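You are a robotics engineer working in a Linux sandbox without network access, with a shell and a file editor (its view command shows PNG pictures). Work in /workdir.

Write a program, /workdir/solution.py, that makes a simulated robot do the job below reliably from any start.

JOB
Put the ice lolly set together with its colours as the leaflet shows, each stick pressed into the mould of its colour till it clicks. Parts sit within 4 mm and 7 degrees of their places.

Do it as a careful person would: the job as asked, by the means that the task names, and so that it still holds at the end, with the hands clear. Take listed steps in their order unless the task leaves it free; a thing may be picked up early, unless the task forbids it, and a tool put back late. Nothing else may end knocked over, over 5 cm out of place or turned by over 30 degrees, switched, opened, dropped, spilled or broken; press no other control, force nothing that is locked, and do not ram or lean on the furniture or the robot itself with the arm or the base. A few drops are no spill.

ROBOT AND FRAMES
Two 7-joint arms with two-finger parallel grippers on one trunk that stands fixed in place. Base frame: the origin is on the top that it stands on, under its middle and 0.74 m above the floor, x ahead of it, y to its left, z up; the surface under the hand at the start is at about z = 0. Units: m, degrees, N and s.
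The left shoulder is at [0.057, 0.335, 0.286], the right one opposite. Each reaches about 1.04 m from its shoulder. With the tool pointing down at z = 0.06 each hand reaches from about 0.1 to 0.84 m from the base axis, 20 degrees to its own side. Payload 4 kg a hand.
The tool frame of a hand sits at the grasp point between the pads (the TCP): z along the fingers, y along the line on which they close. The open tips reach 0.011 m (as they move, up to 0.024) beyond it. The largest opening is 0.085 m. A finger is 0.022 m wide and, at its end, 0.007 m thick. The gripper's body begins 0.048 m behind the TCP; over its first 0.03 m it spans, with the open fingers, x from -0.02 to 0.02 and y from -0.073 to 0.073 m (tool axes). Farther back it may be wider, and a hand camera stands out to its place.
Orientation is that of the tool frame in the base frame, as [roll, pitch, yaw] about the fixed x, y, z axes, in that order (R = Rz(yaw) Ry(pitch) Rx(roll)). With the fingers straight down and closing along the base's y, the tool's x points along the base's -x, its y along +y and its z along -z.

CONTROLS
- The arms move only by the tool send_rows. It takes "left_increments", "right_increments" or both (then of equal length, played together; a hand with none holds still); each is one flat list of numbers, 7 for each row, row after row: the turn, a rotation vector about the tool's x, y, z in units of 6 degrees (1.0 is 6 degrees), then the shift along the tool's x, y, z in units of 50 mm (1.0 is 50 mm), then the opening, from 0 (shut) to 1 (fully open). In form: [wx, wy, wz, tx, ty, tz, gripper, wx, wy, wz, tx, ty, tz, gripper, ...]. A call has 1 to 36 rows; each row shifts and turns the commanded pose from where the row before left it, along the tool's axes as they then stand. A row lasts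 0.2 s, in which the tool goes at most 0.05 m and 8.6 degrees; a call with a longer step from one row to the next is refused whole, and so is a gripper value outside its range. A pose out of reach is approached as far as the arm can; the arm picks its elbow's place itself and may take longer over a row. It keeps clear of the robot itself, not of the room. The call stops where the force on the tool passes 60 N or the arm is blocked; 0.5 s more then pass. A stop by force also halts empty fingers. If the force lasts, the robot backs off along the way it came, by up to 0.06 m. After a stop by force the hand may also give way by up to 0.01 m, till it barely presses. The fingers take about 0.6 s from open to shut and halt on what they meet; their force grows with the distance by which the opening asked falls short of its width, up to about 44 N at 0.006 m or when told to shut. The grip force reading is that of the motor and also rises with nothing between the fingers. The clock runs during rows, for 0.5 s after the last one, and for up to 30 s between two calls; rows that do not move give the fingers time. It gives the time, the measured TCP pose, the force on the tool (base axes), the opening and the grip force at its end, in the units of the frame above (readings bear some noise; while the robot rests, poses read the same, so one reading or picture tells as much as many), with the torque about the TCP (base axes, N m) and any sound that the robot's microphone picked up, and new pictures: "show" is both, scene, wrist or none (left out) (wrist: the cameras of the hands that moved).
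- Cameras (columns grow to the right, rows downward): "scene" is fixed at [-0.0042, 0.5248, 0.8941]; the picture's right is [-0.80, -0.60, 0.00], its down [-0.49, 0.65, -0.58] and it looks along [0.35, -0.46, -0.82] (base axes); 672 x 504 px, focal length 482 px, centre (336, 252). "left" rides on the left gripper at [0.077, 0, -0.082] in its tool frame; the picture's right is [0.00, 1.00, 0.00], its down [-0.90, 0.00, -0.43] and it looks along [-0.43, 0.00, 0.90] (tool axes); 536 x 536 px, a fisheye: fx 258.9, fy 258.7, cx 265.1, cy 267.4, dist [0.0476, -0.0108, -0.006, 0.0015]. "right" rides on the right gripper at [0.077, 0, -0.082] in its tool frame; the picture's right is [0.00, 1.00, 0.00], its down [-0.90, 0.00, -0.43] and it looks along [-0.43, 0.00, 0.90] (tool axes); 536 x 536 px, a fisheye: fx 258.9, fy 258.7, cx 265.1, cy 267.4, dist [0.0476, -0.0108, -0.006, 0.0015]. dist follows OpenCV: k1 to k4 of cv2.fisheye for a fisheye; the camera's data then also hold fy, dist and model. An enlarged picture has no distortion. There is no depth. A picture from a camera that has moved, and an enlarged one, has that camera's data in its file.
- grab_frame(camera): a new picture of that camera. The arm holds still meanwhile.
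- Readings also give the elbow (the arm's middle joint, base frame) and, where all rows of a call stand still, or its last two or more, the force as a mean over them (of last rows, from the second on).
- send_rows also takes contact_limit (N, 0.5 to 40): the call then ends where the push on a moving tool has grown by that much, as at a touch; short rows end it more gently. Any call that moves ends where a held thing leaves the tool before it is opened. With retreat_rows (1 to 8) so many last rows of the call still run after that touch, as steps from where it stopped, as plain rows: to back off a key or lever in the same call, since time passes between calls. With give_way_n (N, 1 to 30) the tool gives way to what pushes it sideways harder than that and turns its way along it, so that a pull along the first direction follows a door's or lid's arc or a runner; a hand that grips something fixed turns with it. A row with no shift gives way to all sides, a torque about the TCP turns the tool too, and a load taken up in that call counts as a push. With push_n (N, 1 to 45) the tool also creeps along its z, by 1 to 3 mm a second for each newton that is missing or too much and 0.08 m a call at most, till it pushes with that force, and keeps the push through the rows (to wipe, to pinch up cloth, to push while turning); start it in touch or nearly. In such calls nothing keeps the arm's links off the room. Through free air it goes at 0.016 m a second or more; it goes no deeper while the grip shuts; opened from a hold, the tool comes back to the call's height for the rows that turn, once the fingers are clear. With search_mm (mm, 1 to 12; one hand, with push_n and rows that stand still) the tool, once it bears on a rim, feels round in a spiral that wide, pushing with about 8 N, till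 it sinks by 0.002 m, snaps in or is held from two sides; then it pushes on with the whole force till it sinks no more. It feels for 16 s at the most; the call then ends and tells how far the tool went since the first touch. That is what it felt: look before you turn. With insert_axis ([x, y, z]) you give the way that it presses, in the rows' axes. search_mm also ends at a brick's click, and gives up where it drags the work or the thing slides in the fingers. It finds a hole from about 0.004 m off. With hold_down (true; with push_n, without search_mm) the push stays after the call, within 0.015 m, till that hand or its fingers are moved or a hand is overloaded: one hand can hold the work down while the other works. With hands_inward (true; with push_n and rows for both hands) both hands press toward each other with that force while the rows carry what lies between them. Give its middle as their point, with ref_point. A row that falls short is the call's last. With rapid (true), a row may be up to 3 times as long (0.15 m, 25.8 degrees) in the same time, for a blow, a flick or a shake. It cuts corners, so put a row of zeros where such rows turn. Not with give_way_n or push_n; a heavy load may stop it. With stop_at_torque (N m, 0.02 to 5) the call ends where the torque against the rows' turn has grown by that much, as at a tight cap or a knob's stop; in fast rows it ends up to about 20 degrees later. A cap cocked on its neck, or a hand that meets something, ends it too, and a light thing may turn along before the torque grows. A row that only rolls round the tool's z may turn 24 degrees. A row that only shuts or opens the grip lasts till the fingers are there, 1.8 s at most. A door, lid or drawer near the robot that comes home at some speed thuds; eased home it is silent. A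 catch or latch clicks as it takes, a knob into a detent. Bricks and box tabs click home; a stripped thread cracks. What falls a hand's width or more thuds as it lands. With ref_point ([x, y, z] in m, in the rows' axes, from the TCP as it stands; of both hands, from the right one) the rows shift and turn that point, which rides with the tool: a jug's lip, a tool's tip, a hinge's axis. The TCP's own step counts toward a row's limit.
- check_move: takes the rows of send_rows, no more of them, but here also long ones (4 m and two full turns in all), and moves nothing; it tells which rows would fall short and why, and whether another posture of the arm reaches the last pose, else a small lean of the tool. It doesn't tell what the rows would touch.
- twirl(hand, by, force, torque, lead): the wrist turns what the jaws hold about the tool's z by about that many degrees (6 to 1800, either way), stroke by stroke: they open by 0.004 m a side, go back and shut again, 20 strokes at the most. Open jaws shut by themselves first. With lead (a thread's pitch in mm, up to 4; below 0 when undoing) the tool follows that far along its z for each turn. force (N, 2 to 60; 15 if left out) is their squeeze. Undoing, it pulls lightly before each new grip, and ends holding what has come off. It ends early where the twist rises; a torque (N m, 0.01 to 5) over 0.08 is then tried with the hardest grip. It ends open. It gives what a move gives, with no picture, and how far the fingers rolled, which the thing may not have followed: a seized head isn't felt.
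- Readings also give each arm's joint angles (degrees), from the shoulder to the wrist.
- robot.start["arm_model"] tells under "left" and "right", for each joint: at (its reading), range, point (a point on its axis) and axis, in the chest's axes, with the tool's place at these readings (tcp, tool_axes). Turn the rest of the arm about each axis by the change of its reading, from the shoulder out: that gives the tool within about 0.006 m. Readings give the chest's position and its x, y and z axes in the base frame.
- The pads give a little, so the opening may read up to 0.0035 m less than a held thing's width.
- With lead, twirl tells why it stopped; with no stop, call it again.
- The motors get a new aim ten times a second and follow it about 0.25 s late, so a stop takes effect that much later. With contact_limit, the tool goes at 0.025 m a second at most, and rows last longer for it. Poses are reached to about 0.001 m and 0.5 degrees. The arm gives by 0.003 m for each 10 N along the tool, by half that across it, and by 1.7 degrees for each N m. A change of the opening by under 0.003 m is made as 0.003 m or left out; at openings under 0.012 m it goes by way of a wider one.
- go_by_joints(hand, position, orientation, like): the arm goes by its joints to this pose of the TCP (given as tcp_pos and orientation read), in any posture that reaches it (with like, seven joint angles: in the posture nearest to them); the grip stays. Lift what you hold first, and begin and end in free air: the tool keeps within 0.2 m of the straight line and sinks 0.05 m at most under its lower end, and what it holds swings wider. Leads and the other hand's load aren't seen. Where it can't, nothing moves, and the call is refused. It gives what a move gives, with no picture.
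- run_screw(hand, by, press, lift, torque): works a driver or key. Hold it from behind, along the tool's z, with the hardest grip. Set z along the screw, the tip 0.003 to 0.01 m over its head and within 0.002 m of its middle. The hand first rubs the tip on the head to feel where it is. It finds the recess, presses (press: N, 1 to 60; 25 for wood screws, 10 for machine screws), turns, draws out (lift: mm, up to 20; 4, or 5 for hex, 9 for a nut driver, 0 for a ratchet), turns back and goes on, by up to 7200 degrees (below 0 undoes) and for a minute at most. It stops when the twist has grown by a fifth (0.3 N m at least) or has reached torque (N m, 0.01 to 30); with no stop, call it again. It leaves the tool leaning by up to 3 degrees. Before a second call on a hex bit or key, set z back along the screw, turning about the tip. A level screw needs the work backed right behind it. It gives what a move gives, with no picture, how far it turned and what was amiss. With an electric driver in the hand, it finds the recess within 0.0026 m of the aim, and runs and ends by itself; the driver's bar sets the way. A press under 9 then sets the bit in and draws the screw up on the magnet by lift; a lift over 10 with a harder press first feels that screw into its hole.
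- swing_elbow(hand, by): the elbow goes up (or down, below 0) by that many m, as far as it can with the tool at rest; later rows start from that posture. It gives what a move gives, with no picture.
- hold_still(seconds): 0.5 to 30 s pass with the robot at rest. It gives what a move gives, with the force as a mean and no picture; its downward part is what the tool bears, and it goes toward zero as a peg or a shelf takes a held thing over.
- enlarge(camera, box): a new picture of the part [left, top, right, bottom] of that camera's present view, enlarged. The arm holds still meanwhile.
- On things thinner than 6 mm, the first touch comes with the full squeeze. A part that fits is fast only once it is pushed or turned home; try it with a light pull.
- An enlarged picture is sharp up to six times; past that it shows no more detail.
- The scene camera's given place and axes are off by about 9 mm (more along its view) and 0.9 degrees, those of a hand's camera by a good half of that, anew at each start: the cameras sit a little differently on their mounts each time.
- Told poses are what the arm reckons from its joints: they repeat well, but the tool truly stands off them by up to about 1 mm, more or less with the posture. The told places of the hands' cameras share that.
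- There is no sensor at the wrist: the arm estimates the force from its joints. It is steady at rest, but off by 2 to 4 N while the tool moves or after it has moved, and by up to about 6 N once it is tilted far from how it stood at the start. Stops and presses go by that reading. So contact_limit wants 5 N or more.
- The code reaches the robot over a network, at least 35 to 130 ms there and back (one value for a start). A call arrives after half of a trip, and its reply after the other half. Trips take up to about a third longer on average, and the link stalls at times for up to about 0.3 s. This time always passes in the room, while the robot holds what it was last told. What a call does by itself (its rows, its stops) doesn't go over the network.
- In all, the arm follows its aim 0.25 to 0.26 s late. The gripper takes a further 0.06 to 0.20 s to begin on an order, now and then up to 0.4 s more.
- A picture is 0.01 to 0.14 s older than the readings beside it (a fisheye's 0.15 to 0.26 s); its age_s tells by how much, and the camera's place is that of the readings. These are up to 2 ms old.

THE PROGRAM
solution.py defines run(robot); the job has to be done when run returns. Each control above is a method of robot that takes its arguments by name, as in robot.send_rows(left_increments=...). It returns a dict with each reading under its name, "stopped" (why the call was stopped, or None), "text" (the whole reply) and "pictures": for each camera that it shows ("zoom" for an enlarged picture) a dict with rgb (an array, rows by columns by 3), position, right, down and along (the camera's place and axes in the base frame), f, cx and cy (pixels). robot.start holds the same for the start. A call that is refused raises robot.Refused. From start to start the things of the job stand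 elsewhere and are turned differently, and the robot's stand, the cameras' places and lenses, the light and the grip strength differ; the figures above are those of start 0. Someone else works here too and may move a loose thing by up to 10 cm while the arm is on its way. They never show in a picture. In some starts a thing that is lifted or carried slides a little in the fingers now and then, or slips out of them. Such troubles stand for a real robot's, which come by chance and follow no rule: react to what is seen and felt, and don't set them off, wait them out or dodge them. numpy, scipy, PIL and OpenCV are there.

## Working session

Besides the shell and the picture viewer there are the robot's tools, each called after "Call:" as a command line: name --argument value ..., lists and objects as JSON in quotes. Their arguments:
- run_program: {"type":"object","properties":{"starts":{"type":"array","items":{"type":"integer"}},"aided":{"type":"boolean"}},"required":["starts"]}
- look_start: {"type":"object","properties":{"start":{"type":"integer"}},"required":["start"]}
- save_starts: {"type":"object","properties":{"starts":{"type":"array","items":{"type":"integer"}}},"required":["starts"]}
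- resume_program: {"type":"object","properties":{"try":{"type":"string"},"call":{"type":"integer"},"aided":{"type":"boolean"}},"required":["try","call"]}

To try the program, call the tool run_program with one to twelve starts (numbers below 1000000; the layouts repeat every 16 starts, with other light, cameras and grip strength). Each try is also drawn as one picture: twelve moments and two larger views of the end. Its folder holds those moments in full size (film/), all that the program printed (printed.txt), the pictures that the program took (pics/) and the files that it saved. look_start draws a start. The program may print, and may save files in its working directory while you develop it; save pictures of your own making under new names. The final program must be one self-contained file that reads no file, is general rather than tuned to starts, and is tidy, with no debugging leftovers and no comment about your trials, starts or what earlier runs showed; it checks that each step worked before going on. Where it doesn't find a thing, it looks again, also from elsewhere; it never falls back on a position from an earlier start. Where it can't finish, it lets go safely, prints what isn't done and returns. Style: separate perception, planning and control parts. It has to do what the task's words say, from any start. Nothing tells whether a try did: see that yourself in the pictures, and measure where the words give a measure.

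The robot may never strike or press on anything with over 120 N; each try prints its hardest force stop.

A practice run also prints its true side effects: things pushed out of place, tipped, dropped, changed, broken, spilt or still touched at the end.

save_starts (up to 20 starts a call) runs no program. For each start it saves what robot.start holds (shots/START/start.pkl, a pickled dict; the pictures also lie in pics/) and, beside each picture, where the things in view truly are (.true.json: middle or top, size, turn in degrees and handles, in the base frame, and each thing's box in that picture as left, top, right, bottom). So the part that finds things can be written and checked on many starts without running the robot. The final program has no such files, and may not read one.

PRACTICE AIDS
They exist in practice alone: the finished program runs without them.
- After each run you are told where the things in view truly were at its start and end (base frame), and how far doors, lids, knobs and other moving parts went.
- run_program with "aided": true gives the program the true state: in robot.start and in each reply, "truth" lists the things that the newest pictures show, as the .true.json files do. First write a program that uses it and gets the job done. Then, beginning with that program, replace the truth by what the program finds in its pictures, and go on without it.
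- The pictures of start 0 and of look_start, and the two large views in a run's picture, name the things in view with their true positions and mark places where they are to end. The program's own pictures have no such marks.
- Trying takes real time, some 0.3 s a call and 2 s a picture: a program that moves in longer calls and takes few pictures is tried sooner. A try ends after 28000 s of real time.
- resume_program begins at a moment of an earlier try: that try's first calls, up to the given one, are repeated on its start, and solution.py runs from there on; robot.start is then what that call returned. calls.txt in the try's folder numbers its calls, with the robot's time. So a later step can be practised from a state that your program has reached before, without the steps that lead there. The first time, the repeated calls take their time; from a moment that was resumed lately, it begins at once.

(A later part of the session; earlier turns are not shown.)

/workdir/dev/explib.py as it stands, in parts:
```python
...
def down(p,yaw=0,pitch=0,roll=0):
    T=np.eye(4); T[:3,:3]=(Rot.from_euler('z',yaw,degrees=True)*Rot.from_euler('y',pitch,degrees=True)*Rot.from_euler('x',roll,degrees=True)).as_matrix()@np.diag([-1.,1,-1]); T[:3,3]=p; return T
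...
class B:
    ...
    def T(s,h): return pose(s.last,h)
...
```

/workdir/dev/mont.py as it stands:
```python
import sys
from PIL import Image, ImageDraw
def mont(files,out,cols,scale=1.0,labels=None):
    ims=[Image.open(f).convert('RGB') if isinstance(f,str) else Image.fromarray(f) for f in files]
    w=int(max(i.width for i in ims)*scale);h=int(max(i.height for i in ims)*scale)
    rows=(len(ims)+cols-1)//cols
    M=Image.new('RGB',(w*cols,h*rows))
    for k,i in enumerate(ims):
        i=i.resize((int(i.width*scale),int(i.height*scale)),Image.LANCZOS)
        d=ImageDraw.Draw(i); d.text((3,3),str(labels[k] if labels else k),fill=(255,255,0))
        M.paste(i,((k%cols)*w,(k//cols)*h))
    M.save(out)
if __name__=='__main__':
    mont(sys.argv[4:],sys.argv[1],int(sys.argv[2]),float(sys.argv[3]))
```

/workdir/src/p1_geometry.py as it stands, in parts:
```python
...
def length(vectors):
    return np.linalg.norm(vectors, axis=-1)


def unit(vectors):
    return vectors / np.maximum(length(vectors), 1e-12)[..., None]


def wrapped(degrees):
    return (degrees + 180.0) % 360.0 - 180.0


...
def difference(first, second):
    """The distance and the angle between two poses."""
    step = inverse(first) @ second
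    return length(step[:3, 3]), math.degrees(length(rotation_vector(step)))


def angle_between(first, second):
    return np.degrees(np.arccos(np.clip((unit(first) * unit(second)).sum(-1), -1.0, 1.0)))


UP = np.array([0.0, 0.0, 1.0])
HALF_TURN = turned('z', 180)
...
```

```bash
cd /workdir; cat dev/geofit.py | head -150; python3 -c "
import pickle,json
s=pickle.load(open('shots/2/start.pkl','rb'))
print(s.keys())
print(s['arm_model'])
p=s['pictures']['left']
print({k:(v if k!='rgb' else v.shape) for k,v in p.items()})
print(s['text'])
"; ls shots/2/pics; python3 -c "
import json
for t in json.load(open('/workdir/shots/2/pics/000_scene.true.json')): print(t)" | head -40
```

```text
import numpy as np, cv2, pickle, sys
from scipy.spatial.transform import Rotation as Rot
from scipy.optimize import least_squares
sys.path.insert(0,'/workdir/dev')
from mont import mont
def se3(v):
    T=np.eye(4);T[:3,:3]=Rot.from_rotvec(v[3:6]).as_matrix();T[:3,3]=v[:3];return T
def ring(sx,sy,r,z,cx=0,cy=0,n=4):
    P=[]
    for k,(a,b) in enumerate([(1,1),(-1,1),(-1,-1),(1,-1)]):
        for t in np.linspace(0,np.pi/2,n)+k*np.pi/2:
            P.append([cx+a*(sx/2-r)+r*np.cos(t),cy+b*(sy/2-r)+r*np.sin(t),z])
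    return np.array(P)
def rbox(sx,sy,z0,z1,r,b=0,cx=0,cy=0):
    if b==0: return np.vstack([ring(sx,sy,r,z0,cx,cy),ring(sx,sy,r,z1,cx,cy)])
    q=.293*b
    return np.vstack([ring(sx-2*b,sy-2*b,r-b,z0,cx,cy),ring(sx-2*q,sy-2*q,r-q,z0+q,cx,cy),ring(sx,sy,r,z0+b,cx,cy),ring(sx,sy,r,z1-b,cx,cy),ring(sx-2*q,sy-2*q,r-q,z1-q,cx,cy),ring(sx-2*b,sy-2*b,r-b,z1,cx,cy)])
class V:
    def __init__(s,d):
        p=d['pic'];s.p=p;s.hand=d['hand'];s.tag=d['tag'];s.rgb=p['rgb'];s.img=cv2.GaussianBlur(p['rgb'].astype(np.float32),(0,0),0.7)
        R=np.c_[p['right'],p['down'],p['along']];u,_,vt=np.linalg.svd(R)
        s.T=np.eye(4);s.T[:3,:3]=u@vt;s.T[:3,3]=p['position'];s.tool=d['T']
    def norm(s,P,C):
        T=s.T@C;Q=(P-T[:3,3])@T[:3,:3];return Q[:,:2]/Q[:,2:]
    def px(s,n,fs=1):
        p=s.p
        if 'dist' in p:
            r=np.linalg.norm(n,axis=1,keepdims=True)+1e-12;t=np.arctan(r);k=p['dist']
            n=n/r*t*(1+k[0]*t**2+k[1]*t**4+k[2]*t**6+k[3]*t**8)
        return n*[p['f']*fs,p.get('fy',p['f'])*fs]+[p['cx'],p['cy']]
def samples(v,C,T,pieces,loops,step):
    "returns list of (kind,piece,i,j,t)"
    out=[];H=[]
    for P in pieces:
        n=v.norm(P@T[:3,:3].T+T[:3,3],C);h=cv2.convexHull(n.astype(np.float32),returnPoints=False,clockwise=False)[:,0];H.append((n,h))
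    off=np.cumsum([0]+[len(P) for P in pieces+loops]);f=v.p['f']
    for k,(n,h) in enumerate(H):
        for i,j in zip(h,np.roll(h,-1)):
            L=np.linalg.norm(n[i]-n[j])*f
            if L<1.5: continue
            m=max(1,int(L/step))
            for t in (np.arange(m)+.5)/m:
                q=n[i]*(1-t)+n[j]*t
                if any(kk!=k and cv2.pointPolygonTest((nn[hh]*f).astype(np.float32),tuple(q*f),True)>-2 for kk,(nn,hh) in enumerate(H)): continue
                out.append((off[k]+i,off[k]+j,t))
    for k,P in enumerate(loops):
        n=v.norm(P@T[:3,:3].T+T[:3,3],C);o=off[len(pieces)+k]
        for i in range(len(P)):
            j=(i+1)%len(P);L=np.linalg.norm(n[i]-n[j])*f
            if L<1.5: continue
            m=max(1,int(L/step))
            for t in (np.arange(m)+.5)/m: out.append((o+i,o+j,t))
    return np.array(out)
def pts(S,A): return A[S[:,0].astype(int)]*(1-S[:,2:])+A[S[:,1].astype(int)]*S[:,2:]
def search(v,p,n,R,w):
    s=np.arange(-R,R+.01,.5);g=(p[:,None]+n[:,None]*s[None,:,None]).astype(np.float32)
    I=cv2.remap(v.img,g[...,0],g[...,1],cv2.INTER_CUBIC)
    d=I[:,2:]-I[:,:-2];D=np.linalg.norm(d@w,axis=2);s=s[1:-1]
    k=np.clip((D*np.exp(-.5*(s/R)**2)).argmax(1),1,len(s)-2);a=np.arange(len(p))
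    y0,y1,y2=D[a,k-1],D[a,k],D[a,k+1];o=np.clip(.5*(y0-y2)/np.minimum(y0-2*y1+y2,-1e-6),-1,1)
    ok=(y1>3)&(p>3).all(1)&(p<532).all(1)&(y1>=y0)&(y1>=y2)
    return s[k]+o*.5,ok
def solve(items,P,free,Rs,half=-0.5):
    "items: (view, shapefn, posefn, weightmatrix); P: dict of params"
    keys=list(free)
    def cal(P,v): return se3(np.array([P.get(v.hand[0]+k,0) for k in ['x','y','z','a','b','c']]))
    def proj(P,v,sh,po,S,d=0):
        a,b=sh(P);A=np.vstack(a+b);T=po(P);S=S.copy();S[:,2]+=d
        return v.px(v.norm(pts(S,A)@T[:3,:3].T+T[:3,3],cal(P,v)),1+P.get(v.hand[0]+'f',0))+half+[P.get('du%d'%id(v),0),P.get('dv%d'%id(v),0)]
    for R in Rs:
        obs=[]
        for v,sh,po,w in items:
            a,b=sh(P);S=samples(v,cal(P,v),po(P),a,b,5);p=proj(P,v,sh,po,S);t=proj(P,v,sh,po,S,1e-3)-p;t/=np.linalg.norm(t,axis=1,keepdims=True);n=np.c_[t[:,1],-t[:,0]]
            o,ok=search(v,p,n,R,w);obs.append((v,sh,po,S[ok],n[ok],(p+n*o[:,None])[ok]))
        def res(x):
            Q=dict(P);Q.update(zip(keys,x))
            return np.concatenate([((proj(Q,v,sh,po,S)-q)*n).sum(1) for v,sh,po,S,n,q in obs]+[np.array([Q[k]*.5 for k in keys if k[:2] in('du','dv')])])
        x=np.array([P.setdefault(k,0) for k in keys],float)
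        r0=res(x);J=np.array([(res(x+np.eye(len(x))[i]*1e-6)-r0)/1e-6 for i in range(len(x))]).T;dx=np.zeros(len(x))
        for it in range(15):
            r=r0+J@dx;W=1/(1+(r/max(.5,R/5))**2);dx=-np.linalg.solve(J.T@(J*W[:,None])+1e-3*np.eye(len(x)),J.T@(W*r0))
        P.update(zip(keys,x+dx));r=res(x+dx)
    print('med abs res',np.median(abs(r)),len(r))
    ims=[]
    for v,sh,po,S,n,q in obs:
        p=proj(P,v,sh,po,S);e=((p-q)*n).sum(1);im=cv2.resize(v.rgb,None,fx=2,fy=2,interpolation=cv2.INTER_CUBIC)
        for a,ee in zip(p,e): cv2.circle(im,tuple(int(z) for z in (a*2+.5)*16),20,(255,0,255) if abs(ee)<1 else (255,0,0),-1,cv2.LINE_AA,4)
        ims.append(im)
        A=np.linalg.lstsq(n[abs(e)<2],e[abs(e)<2],rcond=None)[0]
        print(v.tag,'%.2f'%np.median(abs(e)),np.round(A,1),end=' | ')
    print()
    return ims
def flat(n): return lambda P:se3(np.array([P[n+'X'],P[n+'Y'],P.get(n+'Z',0),0,0,P[n+'A']]))
def rack(P):
    L=[ring(P['rl'],P['rw'],P['rr'],P['rt'])]
    for a in(-1,0,1):
        for b in(-1,1): L.append(ring(P['wl'],P['ww'],P['wr'],P['rt'],a*P['wx'],b*P['wy']))
    for a in(-1,1):
        for b in(-1,1): L.append(ring(P['pl'],P['pw'],P['pr'],P['rt'],a*P['px'],b*P['py']))
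    return [],L
def base(P): return [rbox(P['bl'],P['bw'],P['b0'],P['bh'],P['br'])],[]
def mould(P): return [np.vstack([ring(P['m0l'],P['m0w'],P['m0r'],0),ring(P['m1l'],P['m1w'],P['m1r'],P['mh'])])],[ring(P['mil'],P['miw'],P['mir'],P['mh'])]
def end(P): return [rbox(P['ew'],P['el'],0,P['eh'],.0005)]+[np.vstack([ring(P['pd'],P['pd'],P['pd']/2,z,0,s*P['ey']) for z in(P['eh'],P['e1'])]+[ring(P['pd1'],P['pd1'],P['pd1']/2,P['e2'],0,s*P['ey'])]) for s in(-1,1)],[]
def stick(P): return [rbox(P['hl'],P['hw'],P['ct'],P['h1'],P['hr'],P['hb']),rbox(P['cl'],P['cw'],0,P['ct'],P['cr'],.001),rbox(P['gl'],P['gw'],-P['gt'],0.001,P['gr'],.001),rbox(P['dl'],P['dw'],-P['d1'],0,.001,.0008)],[]
def lying(n):
    def f(P):
        T=np.eye(4);T[:3,:3]=Rot.from_euler('xz',[P[n+'T'],P[n+'A']]).as_matrix();T[:3,3]=[P[n+'X'],P[n+'Y'],P[n+'Z']];return T
    return f
if __name__=='__main__':
    S=[V(d) for d in pickle.load(open('/workdir/runs/004_start2/shots_geo.pkl','rb'))]
    P=dict(rl=.246,rw=.112,rr=.006,rt=.005,wl=.044,ww=.024,wr=.005,wx=.066,wy=.033,pl=.009,pw=.009,pr=.003,px=.112,py=.03,
      bl=.262,bw=.128,bh=.011,b0=0,br=.008,KX=.254,KY=-.257,KA=np.radians(18),BX=.311,BY=.02,BA=np.radians(-90))
    I=np.eye(3)
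    it=[(S[i],rack,flat('K'),I) for i in range(1,12,2)]+[(S[i],base,flat('B'),I) for i in [13,15,17,19,21]]
    cal=['rx','ry','rz','ra','rb','rc']
    P['rl_']=0
    solve([(v,(lambda P:([],rack(P)[1][:1])) if s is rack else s,p,w) for v,s,p,w in it],P,cal,[20,14,8,5])
    solve(it,P,cal+['KX','KY','KA','BX','BY','BA'],[5,4])
    ims=solve(it,P,cal+'KX KY KA BX BY BA rl rw rr rt wl ww wr wx wy pl pw pr px py bl bw bh br'.split(),[4,3,3,2.5])
    print({k:round(v*1000,2) for k,v in P.items()})
    pickle.dump(P,open('/tmp/P1.pkl','wb'))
    mont([ims[i] for i in(0,2,7,9)],'/workdir/view/a.png',2,.8)
dict_keys(['stopped', 'text', 'time_s', 'left_tcp_pos', 'left_orientation', 'left_contact_force', 'left_wrist_torque', 'left_gripper_width', 'left_grasp_force', 'left_joint angles', 'left_elbow', 'right_tcp_pos', 'right_orientation', 'right_contact_force', 'right_wrist_torque', 'right_gripper_width', 'right_grasp_force', 'right_joint angles', 'right_elbow', 'chest position', 'chest axes', 'pictures', 'arm_model'])
{'left': {'at': [3.15, 21.56, -34.1, 89.72, 12.53, 72.69, 140.82], 'range': [[-175.0, 175.0], [-126.0, 126.0], [-175.0, 175.0], [2.0, 145.0], [-175.0, 175.0], [-117.0, 117.0], [-175.0, 175.0]], 'point': [[0.06, 0.33, -0.1283], [0.0603, 0.3354, 0.0], [0.1378, 0.3375, 0.1957], [0.2114, 0.3282, 0.3927], [0.362, 0.1976, 0.3315], [0.4403, 0.1336, 0.2998], [0.44, 0.1339, 0.1323]], 'axis': [[0.0, 0.0, -1.0], [0.0549, 0.9985, 0.0], [0.3668, -0.0202, 0.9301], [0.5661, 0.7982, -0.206], [0.74, -0.6021, -0.2997], [0.6314, 0.7755, 0.0011], [-0.0011, 0.0022, -1.0]], 'slides': [False, False, False, False, False, False, False], 'tcp': [0.4399, 0.1342, -0.0097], 'tool_axes': [[-1.0, -0.0005, 0.0011], [-0.0005, 1.0, 0.0022], [-0.0011, 0.0022, -1.0]]}, 'right': {'at': [-26.59, 32.06,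 -66.5, 81.87, 29.3, 84.77, 140.81], 'range': [[-175.0, 175.0], [-126.0, 126.0], [-175.0, 175.0], [2.0, 145.0], [-175.0, 175.0], [-117.0, 117.0], [-175.0, 175.0]], 'point': [[0.06, -0.33, -0.1283], [0.0576, -0.3348, 0.0], [0.1546, -0.3905, 0.1783], [0.2511, -0.436, 0.3597], [0.4089, -0.3005, 0.3442], [0.4906, -0.2338, 0.3347], [0.4908, -0.2336, 0.1672]], 'axis': [[0.0, 0.0, 1.0], [0.4477, 0.8942, 0.0], [-0.4746, 0.2376, -0.8475], [-0.5166, 0.7045, 0.4867], [-0.7727, -0.6285, 0.0896], [-0.6311, 0.7757, -0.0007], [-0.0017, -0.0004, 1.0]], 'slides': [False, False, False, False, False, False, False], 'tcp': [0.491, -0.2335, 0.0252], 'tool_axes': [[-1.0, 0.001, -0.0017], [0.001, 1.0, 0.0004], [0.0017, 0.0004, -1.0]]}}
{'position': array([0.3612, 0.1337, 0.3568]), 'right': array([-3.0e-04,  1.0e+00,  2.5e-03]), 'down': array([ 9.031e-01, -8.000e-04,  4.294e-01]), 'along': array([ 0.4294,  0.0024, -0.9031]), 'f': 258.9, 'cx': 265.1, 'cy': 267.4, 'fy': 258.7, 'dist': array([ 0.0476, -0.0108, -0.006 ,  0.0015]), 'model': 'fisheye', 'age_s': 0.257, 'rgb': (536, 536, 3)}
time_s: 0.0
left_tcp_pos: [0.4399, 0.1342, 0.276]
left_orientation: [179.9, -0.1, -180.0]
left_contact_force: [0.0, 0.0, 0.0]
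left_wrist_torque: [0.0, 0.0, 0.0]
left_gripper_width: 0.0851
left_grasp_force: 0.1
left_joint angles: [3.1, 21.6, -34.1, 89.7, 12.5, 72.7, 140.8]
left_elbow: [0.211, 0.3279, 0.6779]
right_tcp_pos: [0.4909, -0.2336, 0.311]
right_orientation: [-180.0, 0.1, 179.9]
right_contact_force: [0.0, 0.0, 0.0]
right_wrist_torque: [0.0, 0.0, 0.0]
right_gripper_width: 0.0851
right_grasp_force: 0.0
right_joint angles: [-26.6, 32.1, -66.5, 81.9, 29.3, 84.8, 140.8]
right_elbow: [0.2509, -0.436, 0.6461]
chest position: [-0.0002, 0.0, 0.2858]
chest axes: [[1.0, 0.0, 0.0], [0.0, 1.0, 0.0], [0.0, 0.0, 1.0]]
000_left.json
000_left.png
000_left.true.json
000_right.json
000_right.png
000_right.true.json
000_scene.json
000_scene.png
000_scene.true.json
time_s
things
```

```bash
cd /workdir; cat dev/mont.py; python3 -c "
import json
for t in json.load(open('/workdir/shots/2/pics/000_left.true.json'))['things']: print(t)" | head -40
python3 -c "
import sys; sys.path.insert(0,'dev')
from mont import mont
mont([f'shots/{s}/pics/000_{c}.png' for s in (0,2,4) for c in ('left','right','scene')],'view/a.png',3,1.0)"
```

```text
import sys
from PIL import Image, ImageDraw
def mont(files,out,cols,scale=1.0,labels=None):
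    ims=[Image.open(f).convert('RGB') if isinstance(f,str) else Image.fromarray(f) for f in files]
    w=int(max(i.width for i in ims)*scale);h=int(max(i.height for i in ims)*scale)
    rows=(len(ims)+cols-1)//cols
    M=Image.new('RGB',(w*cols,h*rows))
    for k,i in enumerate(ims):
        i=i.resize((int(i.width*scale),int(i.height*scale)),Image.LANCZOS)
        d=ImageDraw.Draw(i); d.text((3,3),str(labels[k] if labels else k),fill=(255,255,0))
        M.paste(i,((k%cols)*w,(k//cols)*h))
    M.save(out)
if __name__=='__main__':
    mont(sys.argv[4:],sys.argv[1],int(sys.argv[2]),float(sys.argv[3]))
{'name': 'lolly stand base', 'centre': [0.311, 0.02, 0.008], 'size': [0.262, 0.128, 0.015], 'yaw': -90.0, 'tilt': 0, 'foot_top_z': [0.0, 0.015], 'box': [83, 71, 283, 180]}
{'name': 'stand end', 'centre': [0.339, 0.327, 0.028], 'size': [0.016, 0.09, 0.056], 'yaw': 132.0, 'tilt': 0, 'foot_top_z': [0.0, 0.056], 'box': [378, 113, 436, 180]}
{'name': 'stand end', 'centre': [0.537, 0.043, 0.028], 'size': [0.016, 0.09, 0.056], 'yaw': 52.0, 'tilt': 0, 'foot_top_z': [0.0, 0.056], 'box': [185, 254, 230, 307]}
{'name': 'mould rack', 'centre': [0.254, -0.257, 0.014], 'size': [0.246, 0.112, 0.027], 'yaw': 18.0, 'tilt': 0, 'foot_top_z': [0.0, 0.027], 'box': [-25, 18, 124, 211]}
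{'name': 'red lolly mould', 'centre': [0.156, 0.092, 0.04], 'size': [0.046, 0.026, 0.08], 'yaw': 117.0, 'tilt': 0, 'foot_top_z': [0.0, 0.08], 'box': [199, -25, 253, 28]}
{'name': 'orange lolly mould', 'centre': [0.424, 0.367, 0.04], 'size': [0.046, 0.026, 0.08], 'yaw': -5.0, 'tilt': 0, 'foot_top_z': [0.0, 0.08], 'box': [409, 194, 458, 237]}
{'name': 'yellow lolly mould', 'centre': [0.462, 0.091, 0.04], 'size': [0.046, 0.026, 0.08], 'yaw': 99.0, 'tilt': 0, 'foot_top_z': [0.0, 0.08], 'box': [212, 219, 251, 255]}
{'name': 'green lolly mould', 'centre': [0.556, 0.15, 0.04], 'size': [0.046, 0.026, 0.08], 'yaw': 142.0, 'tilt': 0, 'foot_top_z': [0.0, 0.08], 'box': [264, 272, 297, 323]}
{'name': 'blue lolly mould', 'centre': [0.59, -0.068, 0.04], 'size': [0.046, 0.026, 0.08], 'yaw': -89.0, 'tilt': 0, 'foot_top_z': [0.0, 0.08], 'box': [119, 294, 164, 333]}
{'name': 'purple lolly mould', 'centre': [0.453, 0.313, 0.04], 'size': [0.046, 0.026, 0.08], 'yaw': 81.0, 'tilt': 0, 'foot_top_z': [0.0, 0.08], 'box': [373, 215, 424, 251]}
{'name': 'red lolly stick', 'centre': [0.571, -0.278, 0.018], 'size': [0.05, 0.03, 0.092], 'yaw': 130.0, 'tilt': 106, 'foot_top_z': [-0.009, 0.045], 'box': [38, 278, 78, 306]}
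{'name': 'orange lolly stick', 'centre': [0.593, -0.385, 0.018], 'size': [0.05, 0.03, 0.092], 'yaw': -41.0, 'tilt': 106, 'foot_top_z': [-0.009, 0.045], 'box': [18, 278, 40, 313]}
{'name': 'yellow lolly stick', 'centre': [0.58, -0.163, 0.018], 'size': [0.05, 0.03, 0.092], 'yaw': -166.0, 'tilt': 106, 'foot_top_z': [-0.009, 0.045], 'box': [81, 280, 127, 310]}
{'name': 'green lolly stick', 'centre': [0.437, -0.06, 0.018], 'size': [0.05, 0.03, 0.092], 'yaw': -139.0, 'tilt': 106, 'foot_top_z': [-0.009, 0.045], 'box': [114, 187, 163, 239]}
{'name': 'blue lolly stick', 'centre': [0.394, -0.407, 0.018], 'size': [0.05, 0.03, 0.092], 'yaw': 124.0, 'tilt': 106, 'foot_top_z': [-0.009, 0.045], 'box': [-20, 183, 17, 227]}
{'name': 'purple lolly stick', 'centre': [0.441, -0.255, 0.052], 'size': [0.05, 0.03, 0.092], 'yaw': -90.0, 'tilt': 0, 'foot_top_z': [0.006, 0.098], 'box': [10, 223, 41, 245]}
```

View /workdir/view/a.png

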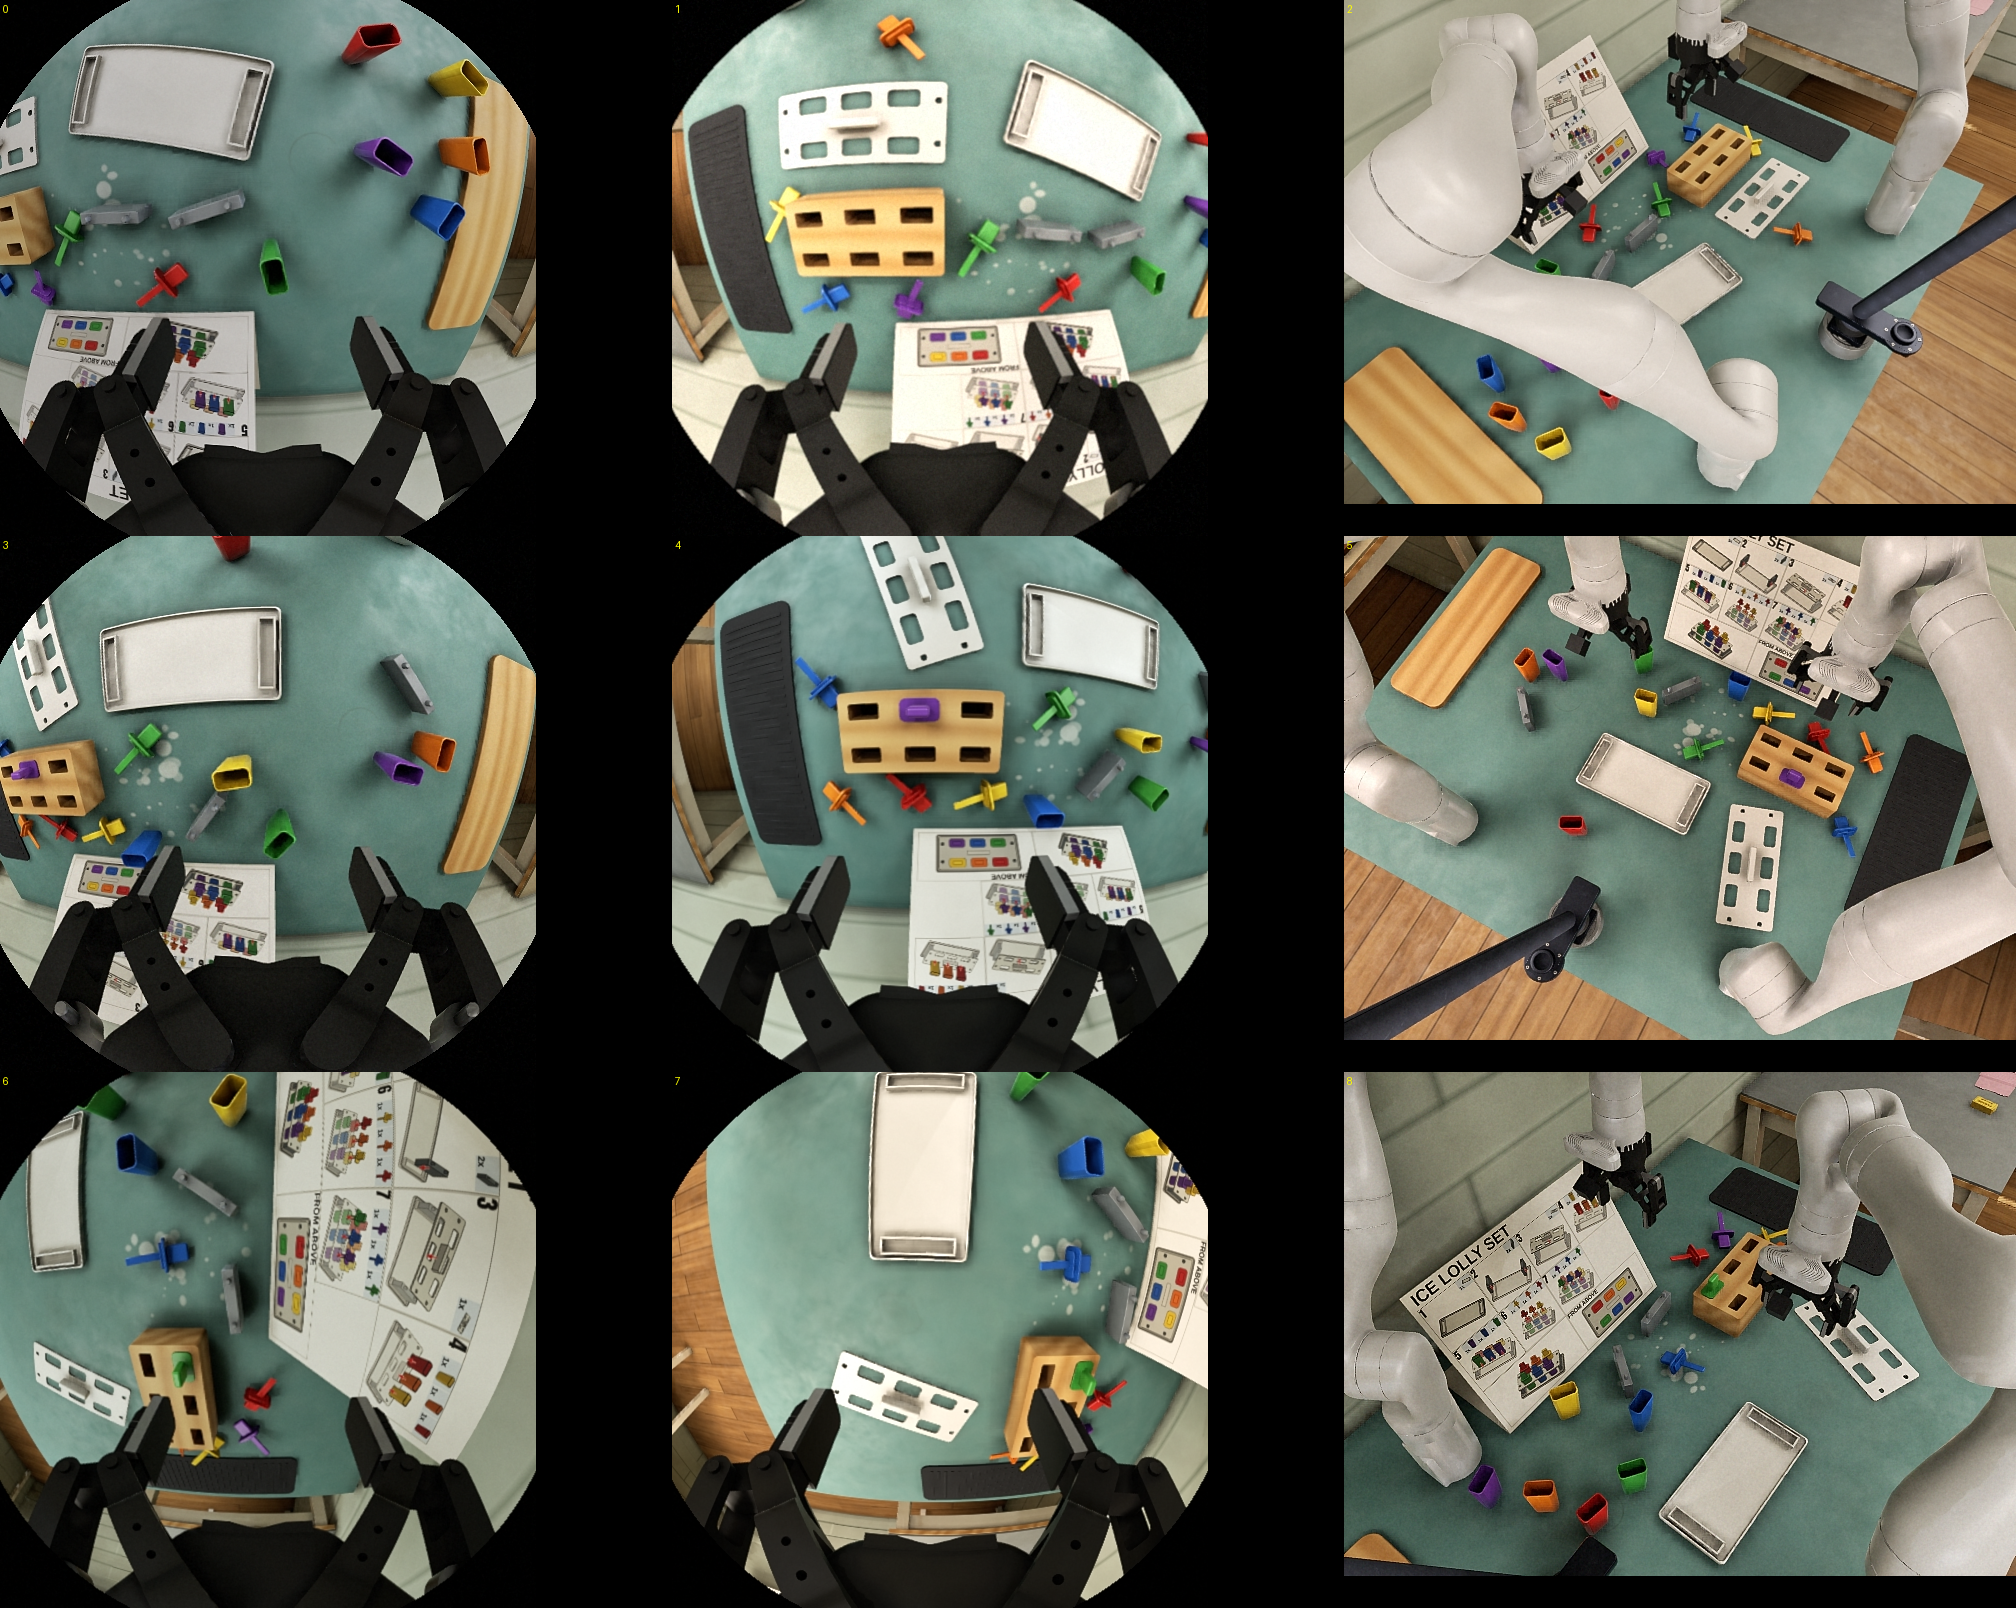

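```bash
cd /workdir; cat > src/p4a_kin.py <<'EOF'


def spins(axis, radians):
    """Rotation matrices about one axis, for an array of angles."""
    i, j = {'y': (2, 0), 'z': (0, 1)}[axis]
    result = np.zeros(np.shape(radians) + (3, 3)) + np.eye(3)
    result[..., i, i] = result[..., j, j] = np.cos(radians)
    result[..., j, i] = np.sin(radians)
    result[..., i, j] = -np.sin(radians)
    return result


def ball_angles(rot, kept_small):
    """The z-y-z angles of rotations; of the two answers, that with one outer angle under 90."""
    angles = np.degrees(np.stack([np.arctan2(rot[..., 1, 2], rot[..., 0, 2]),
                                  np.arccos(np.clip(rot[..., 2, 2], -1, 1)),
                                  np.arctan2(rot[..., 2, 1], -rot[..., 2, 0])], axis=-1))
    other = wrapped(angles * [1, -1, 1] + [180, 0, 180])
    return np.where(np.abs(angles[..., kept_small, None]) > 90, other, angles)


class Linkage:
    """An arm as a ball shoulder, a hinged elbow and a ball wrist."""

    UPPER_ARM, FOREARM, HAND = 0.4208, 0.3143, 0.3095
    SENSES = {'left': (-1, 1, 1, 1, 1, 1, 1), 'right': (1, 1, -1, 1, -1, 1, -1)}
    SWIVELS = np.array([0.0, -20, 20, -40, 40, -60, 60])

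    def __init__(self, start, hand):
        model = start['arm_model'][hand]
        self.shoulder = np.add(start['chest position'], model['point'][0][:2] + model['point'][1][2:])
        self.limits = np.array(model['range'])
        self.senses = np.array(self.SENSES[hand])

    def forward(self, joints):
        """The elbows, wrists and tool poses of postures."""
        frames, rot = [], np.eye(3)
        for axis, angle in zip('zyzyzyz', np.radians(joints * self.senses).T):
            rot = rot @ spins(axis, angle)
            frames.append(rot)
        elbows = self.shoulder + self.UPPER_ARM * frames[2][..., 2]
        wrists = elbows + self.FOREARM * frames[4][..., 2]
        tools = np.tile(np.eye(4), (len(joints), 1, 1))
        tools[:, :3, :3] = rot @ HALF_TURN[:3, :3]
        tools[:, :3, 3] = wrists + self.HAND * rot[..., 2]
        return elbows, wrists, tools

    def postures(self, tools):
        """For each tool pose and swivel of the elbow: the joint angles, and their strain."""
        way = (tools[:, :3, 3] - self.HAND * tools[:, :3, 2] - self.shoulder)[:, None]
        span, along = length(way), unit(way)
        cos = (self.UPPER_ARM ** 2 + span ** 2 - self.FOREARM ** 2) / (2 * self.UPPER_ARM * span)
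        lift = np.arccos(np.clip(cos, -1, 0.9999))[..., None]
        side = unit(np.cross(UP, along))
        swivel = np.radians(self.SWIVELS)[:, None]
        outward = np.cross(along, side) * np.cos(swivel) + side * np.sin(swivel)
        upper = along * np.cos(lift) + outward * np.sin(lift)
        fore = unit(way - self.UPPER_ARM * upper)
        hinge = unit(np.cross(outward, along))
        at_shoulder = np.stack([np.cross(hinge, upper), hinge, upper], axis=-1)
        from_forearm = np.stack([np.cross(hinge, fore), hinge, fore], axis=-2)
        at_wrist = from_forearm @ (tools[:, None] @ HALF_TURN)[..., :3, :3]
        joints = self.senses * np.concatenate(
            [ball_angles(at_shoulder, 2), angle_between(upper, fore)[..., None],
             ball_angles(at_wrist, 0)], axis=-1)
        room = np.minimum(joints - self.limits[:, 0], self.limits[:, 1] - joints)
        room -= [10, 5, 10, 0, 10, 3, 10]
        room[..., 3] = np.minimum(room[..., 3], joints[..., 3] - 20)
        strain = (self.SWIVELS / 50) ** 2 + np.exp(-np.maximum(room, 0) / 10).sum(-1) * 2
        return joints, np.where(room.min(-1) > 2, strain, np.inf)
EOF
cat src/p1_geometry.py src/p4a_kin.py dev/explib.py > solution.py
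cat >> solution.py <<'EOF'
def run(robot):
    b=B(robot)
    L={h:Linkage(robot.start,h) for h in ('left','right')}
    for h in L:
        e,w,t=L[h].forward(np.array([robot.start[h+'_joint angles']]))
        print(h,e,t[0].round(3),robot.start[h+'_tcp_pos'],robot.start[h+'_elbow'])
    def go(h,T):
        J,S=L[h].postures(T[None]);k=S[0].argmin()
        e,w,t=L[h].forward(J[0,k][None]);print('plan',J[0,k].round(),S[0].round(1),difference(t[0],T))
        t0=time.time()
        try:
            r=robot.go_by_joints(hand=h,position=T[:3,3].tolist(),orientation=Rot.from_matrix(T[:3,:3]).as_euler('xyz',degrees=True).tolist(),like=J[0,k].tolist())
        except robot.Refused as ex: print('refused',ex);return
        b.last.update(r);print(time.time()-t0,r['text'],difference(b.T(h),T))
    go('left',down([.35,.45,.35],150))
    go('right',down([.25,-.62,.22],-200))
    go('right',down([.40,.15,.22],0))
    go('right',down([.40,.0,.22],90))
    go('right',down([.42,-.03,.2],-90,53))
    go('right',down([.42,-.03,.2],0,0,53))
    go('right',down([.42,-.03,.2],180,0,-53))
    go('right',down([.35,-.45,.35],180))
    go('left',down([.254,-.257,.2],180))
    go('left',down([0,.19,.2],180))
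    go('left',down([.2,.1,.2],180))
EOF
```

```text
(no output)
```

Call:
run_program --starts '[2]' --aided true

```text
start 2: the program ran to its end; ended at 90 s after 11 calls; force stops 0; side effects: none; picture: runs/008_start2/film.png
truly, at the start (base frame, m): lolly stand base middle [0.311, 0.02, 0.008], turned -90.0 degrees; stand end middle [0.339, 0.327, 0.028], turned 132.0 degrees; stand end middle [0.537, 0.043, 0.028], turned 52.0 degrees; mould rack middle [0.254, -0.257, 0.014], turned 18.0 degrees; red lolly mould middle [0.156, 0.092, 0.04], turned 117.0 degrees; orange lolly mould middle [0.424, 0.367, 0.04], turned -5.0 degrees; yellow lolly mould middle [0.462, 0.091, 0.04], turned 99.0 degrees; green lolly mould middle [0.556, 0.15, 0.04], turned 142.0 degrees; blue lolly mould middle [0.59, -0.068, 0.04], turned -89.0 degrees; purple lolly mould middle [0.453, 0.313, 0.04], turned 81.0 degrees; red lolly stick middle [0.571, -0.278, 0.018], turned 130.0 degrees; orange lolly stick middle [0.593, -0.385, 0.018], turned -41.0 degrees; yellow lolly stick middle [0.58, -0.163, 0.018], turned -166.0 degrees; green lolly stick middle [0.437, -0.06, 0.018], turned -139.0 degrees; blue lolly stick middle [0.394, -0.407, 0.018], turned 124.0 degrees; purple lolly stick middle [0.441, -0.255, 0.052], turned -90.0 degrees
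truly, at the end (base frame, m): lolly stand base middle [0.311, 0.02, 0.008], turned -90.0 degrees; stand end middle [0.339, 0.327, 0.028], turned 132.0 degrees; stand end middle [0.537, 0.043, 0.028], turned 52.0 degrees; mould rack middle [0.254, -0.257, 0.014], turned 18.0 degrees; red lolly mould middle [0.156, 0.092, 0.04], turned 117.0 degrees; orange lolly mould middle [0.424, 0.367, 0.04], turned -5.0 degrees; yellow lolly mould middle [0.462, 0.091, 0.04], turned 99.0 degrees; green lolly mould middle [0.556, 0.15, 0.04], turned 142.0 degrees; blue lolly mould middle [0.59, -0.068, 0.04], turned -89.0 degrees; purple lolly mould middle [0.453, 0.313, 0.04], turned 81.0 degrees; red lolly stick middle [0.571, -0.278, 0.018], turned 130.0 degrees; orange lolly stick middle [0.593, -0.385, 0.018], turned -41.0 degrees; yellow lolly stick middle [0.58, -0.163, 0.018], turned -166.0 degrees; green lolly stick middle [0.437, -0.06, 0.018], turned -139.0 degrees; blue lolly stick middle [0.394, -0.407, 0.018], turned 124.0 degrees; purple lolly stick middle [0.441, -0.255, 0.052], turned -90.0 degrees
1, 0.18]
left_gripper_width: 0.0851
left_grasp_force: 0.1
left_joint angles: [72.2, 47.4, 1.4, 53.8, -1.0, 78.9, -71.0]
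left_elbow: [0.1601, 0.0369, 0.571]
right_tcp_pos: [0.3501, -0.4496, 0.3502]
right_orientation: [-179.8, -0.1, 0.1]
right_contact_force: [0.4, 0.7, 0.2]
right_wrist_torque: [-0.26, 0.22, -0.18]
right_gripper_width: 0.0851
right_grasp_force: 0.1
right_joint angles: [-17.6, 0.2, 5.4, 98.4, -0.3, 81.4, 23.0]
right_elbow: [0.0601, -0.3361, 0.707]
chest position: [-0.0002, 0.0, 0.2858]
chest axes: [[1.0, 0.0, 0.0], [0.0, 1.0, 0.0], [0.0, 0.0, 1.0]] (np.float64(0.00037416573867740487), 0.10000000000000081)
plan [ 113.  -14.    0.  140.   -0.   54. -113.] [1.2 1.4 inf 1.9 inf 2.7 inf] (np.float64(8.22407874730527e-17), 2.0478454933210945e-14)
1.5859432220458984 time_s: 86.3
left_tcp_pos: [-0.0001, 0.1897, 0.1999]
left_orientation: [-180.0, 0.1, 0.0]
left_contact_force: [1.6, 1.3, -1.2]
left_wrist_torque: [-0.24, 0.22, 0.17]
left_gripper_width: 0.0851
left_grasp_force: 0.0
left_joint angles: [106.2, -14.0, -4.8, 139.9, -1.5, 54.0, -110.0]
left_elbow: [0.0939, 0.427, 0.694]
right_tcp_pos: [0.3501, -0.4496, 0.3502]
right_orientation: [-179.8, -0.1, 0.1]
right_contact_force: [0.4, 0.6, 0.3]
right_wrist_torque: [-0.26, 0.23, -0.17]
right_gripper_width: 0.0851
right_grasp_force: 0.0
right_joint angles: [-17.6, 0.2, 5.4, 98.4, -0.3, 81.4, 23.0]
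right_elbow: [0.0601, -0.3361, 0.707]
chest position: [-0.0002, 0.0, 0.2858]
chest axes: [[1.0, 0.0, 0.0], [0.0, 1.0, 0.0], [0.0, 0.0, 1.0]] (np.float64(0.0003316624790355366), 0.10000000000000002)
plan [ 59.   3.   0. 125.   0.  51. -59.] [0.3 0.5 0.4 0.9 inf 1.8 inf] (np.float64(1.594436429147036e-16), 3.9436310847891975e-14)
1.065859079360962 time_s: 89.7
left_tcp_pos: [0.2, 0.0996, 0.1998]
left_orientation: [-179.9, 0.2, 0.0]
left_contact_force: [0.7, 1.8, -0.3]
left_wrist_torque: [-0.42, -0.07, 0.19]
left_gripper_width: 0.0851
left_grasp_force: 0.1
left_joint angles: [57.2, 3.5, -1.1, 125.2, -0.1, 51.5, -58.3]
left_elbow: [0.0779, 0.3119, 0.706]
right_tcp_pos: [0.3501, -0.4496, 0.3502]
right_orientation: [-179.8, -0.1, 0.1]
right_contact_force: [0.5, 0.6, 0.2]
right_wrist_torque: [-0.27, 0.23, -0.17]
right_gripper_width: 0.0851
right_grasp_force: 0.1
right_joint angles: [-17.6, 0.2, 5.4, 98.4, -0.3, 81.4, 23.1]
right_elbow: [0.0601, -0.3361, 0.707]
chest position: [-0.0002, 0.0, 0.2858]
chest axes: [[1.0, 0.0, 0.0], [0.0, 1.0, 0.0], [0.0, 0.0, 1.0]] (np.float64(0.00044721359549995795), 0.22360677504513046)
```

```bash
cd /workdir; grep -E "^plan|time_s|refused|float64\(0\.|angles" runs/008_start2/printed.txt | cut -c1-200; cat runs/008_start2/calls.txt | cut -c1-200
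```

```text
plan [-22.   0.  -0.  98.   0.  81.  52.] [0.1 0.3 0.3 0.9 0.8 2.  1.8] (np.float64(2.159278537467332e-15), 3.803812085567886e-13)
1.7475519180297852 time_s: 5.2
left_joint angles: [-21.7, 0.5, 1.1, 98.1, 0.1, 81.6, 52.6]
right_joint angles: [-26.6, 32.1, -66.5, 81.9, 29.3, 84.8, 140.8]
chest axes: [[1.0, 0.0, 0.0], [0.0, 1.0, 0.0], [0.0, 0.0, 1.0]] (np.float64(0.0004123105625617342), 0.3001162312281896)
plan [-57.  11.  -0. 111.  -0.  57.  37.] [0.1 0.2 0.2 0.7 0.7 1.6 inf] (np.float64(3.387999773988765e-16), 3.4089911284992934e-14)
2.1059744358062744 time_s: 11.3
left_joint angles: [-21.6, 0.5, 1.0, 98.1, 0.1, 81.6, 52.6]
right_joint angles: [-58.4, 11.2, -1.6, 111.3, 0.4, 57.4, 36.8]
chest axes: [[1.0, 0.0, 0.0], [0.0, 1.0, 0.0], [0.0, 0.0, 1.0]] (np.float64(0.0003316624790354877), 0.19999999999999715)
plan [ 55.  42.   0.  61.  -0.  77. 125.] [0.1 0.3 0.4 0.8 1.1 1.7 2.5] (np.float64(6.798699777552591e-17), 1.6679560429026056e-14)
2.1040048599243164 time_s: 17.4
left_joint angles: [-21.6, 0.5, 1.0, 98.1, 0.1, 81.6, 52.6]
right_joint angles: [53.4, 42.1, -2.6, 60.6, 1.9, 77.4, 124.4]
chest axes: [[1.0, 0.0, 0.0], [0.0, 1.0, 0.0], [0.0, 0.0, 1.0]] (np.float64(0.00029999999999998376), 0.14142134726243263)
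plan [  44.   27.   -0.   88.    0.   65. -134.] [0.1 0.7 0.2 inf 0.7 inf 1.6] (np.float64(1.6592540598373167e-16), 1.7121443881826963e-14)
3.8457441329956055 time_s: 31.2
left_joint angles: [-21.6, 0.5, 1.0, 98.1, 0.1, 81.6, 52.6]
right_joint angles: [44.5, 26.7, 0.8, 88.1, -0.4, 65.3, -133.5]
chest axes: [[1.0, 0.0, 0.0], [0.0, 1.0, 0.0], [0.0, 0.0, 1.0]] (np.float64(0.00022360679774998134), 0.17315466812086433)
plan [  8.  29.  -0. 120. -75.  55. 141.] [0.4 0.4 0.6 0.8 1.4 1.6 inf] (np.float64(1.2412670766236366e-16), 1.373131354007218e-14)
4.288527488708496 time_s: 45.8
left_joint angles: [-21.6, 0.5, 1.0, 98.1, 0.1, 81.6, 52.6]
right_joint angles: [6.9, 28.6, -1.7, 120.2, -74.3, 54.1, 140.9]
chest axes: [[1.0, 0.0, 0.0], [0.0, 1.0, 0.0], [0.0, 0.0, 1.0]] (np.float64(0.0001732050807568395), 0.10000000000000231)
plan [   8.   29.   -0.  120.  -75.   55. -129.] [0.2 0.5 0.4 inf 1.1 1.8 inf] (np.float64(2.5438405243138006e-16), 2.455148075475643e-14)
4.212887525558472 time_s: 60.2
left_joint angles: [-21.6, 0.5, 1.0, 98.1, 0.1, 81.6, 52.6]
right_joint angles: [8.7, 28.4, 0.7, 120.6, -75.3, 55.2, -128.2]
chest axes: [[1.0, 0.0, 0.0], [0.0, 1.0, 0.0], [0.0, 0.0, 1.0]] (np.float64(0.0005196152422706761), 0.22360677504513046)
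plan [  8.  29.   0. 120. -75.  55.  51.] [0.2 0.3 0.4 0.8 1.1 1.6 inf] (np.float64(2.0770370905276122e-16), 1.6345185994411817e-14)
2.9984545707702637 time_s: 70.0
left_joint angles: [-21.6, 0.5, 1.1, 98.1, 0.1, 81.6, 52.6]
right_joint angles: [8.1, 28.6, -0.1, 120.2, -74.5, 55.0, 51.0]
chest axes: [[1.0, 0.0, 0.0], [0.0, 1.0, 0.0], [0.0, 0.0, 1.0]] (np.float64(0.00014142135623730859), 0.24502017006511853)
plan [-22.   0.  -0.  98.   0.  81.  22.] [0.1 0.3 0.3 0.8 0.9 1.8 2. ] (np.float64(2.1677797545656835e-15), 3.833174656469341e-13)
1.5997025966644287 time_s: 74.6
left_joint angles: [-21.6, 0.5, 1.1, 98.1, 0.1, 81.6, 52.6]
right_joint angles: [-17.6, 0.2, 5.4, 98.4, -0.3, 81.4, 23.1]
chest axes: [[1.0, 0.0, 0.0], [0.0, 1.0, 0.0], [0.0, 0.0, 1.0]] (np.float64(0.0004582575694956377), 0.2828426406755626)
plan [ 72.  47.   0.  54.  -0.  79. -72.] [0.1 0.3 0.3 0.8 0.8 1.8 1.8] (np.float64(1.2412670766236366e-16), 1.4640343205742522e-14)
2.1286261081695557 time_s: 81.7
left_joint angles: [72.2, 47.4, 1.4, 53.8, -1.0, 78.9, -71.0]
right_joint angles: [-17.6, 0.2, 5.4, 98.4, -0.3, 81.4, 23.0]
chest axes: [[1.0, 0.0, 0.0], [0.0, 1.0, 0.0], [0.0, 0.0, 1.0]] (np.float64(0.00037416573867740487), 0.10000000000000081)
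plan [ 113.  -14.    0.  140.   -0.   54. -113.] [1.2 1.4 inf 1.9 inf 2.7 inf] (np.float64(8.22407874730527e-17), 2.0478454933210945e-14)
1.5859432220458984 time_s: 86.3
left_joint angles: [106.2, -14.0, -4.8, 139.9, -1.5, 54.0, -110.0]
right_joint angles: [-17.6, 0.2, 5.4, 98.4, -0.3, 81.4, 23.0]
chest axes: [[1.0, 0.0, 0.0], [0.0, 1.0, 0.0], [0.0, 0.0, 1.0]] (np.float64(0.0003316624790355366), 0.10000000000000002)
plan [ 59.   3.   0. 125.   0.  51. -59.] [0.3 0.5 0.4 0.9 inf 1.8 inf] (np.float64(1.594436429147036e-16), 3.9436310847891975e-14)
1.065859079360962 time_s: 89.7
left_joint angles: [57.2, 3.5, -1.1, 125.2, -0.1, 51.5, -58.3]
right_joint angles: [-17.6, 0.2, 5.4, 98.4, -0.3, 81.4, 23.1]
chest axes: [[1.0, 0.0, 0.0], [0.0, 1.0, 0.0], [0.0, 0.0, 1.0]] (np.float64(0.00044721359549995795), 0.22360677504513046)
1 5.2 s go_by_joints
2 11.3 s go_by_joints
3 17.4 s go_by_joints
4 31.2 s go_by_joints
5 45.8 s go_by_joints
6 60.2 s go_by_joints
7 70.0 s go_by_joints
8 74.6 s go_by_joints
9 81.7 s go_by_joints
10 86.3 s go_by_joints
11 89.7 s go_by_joints
```

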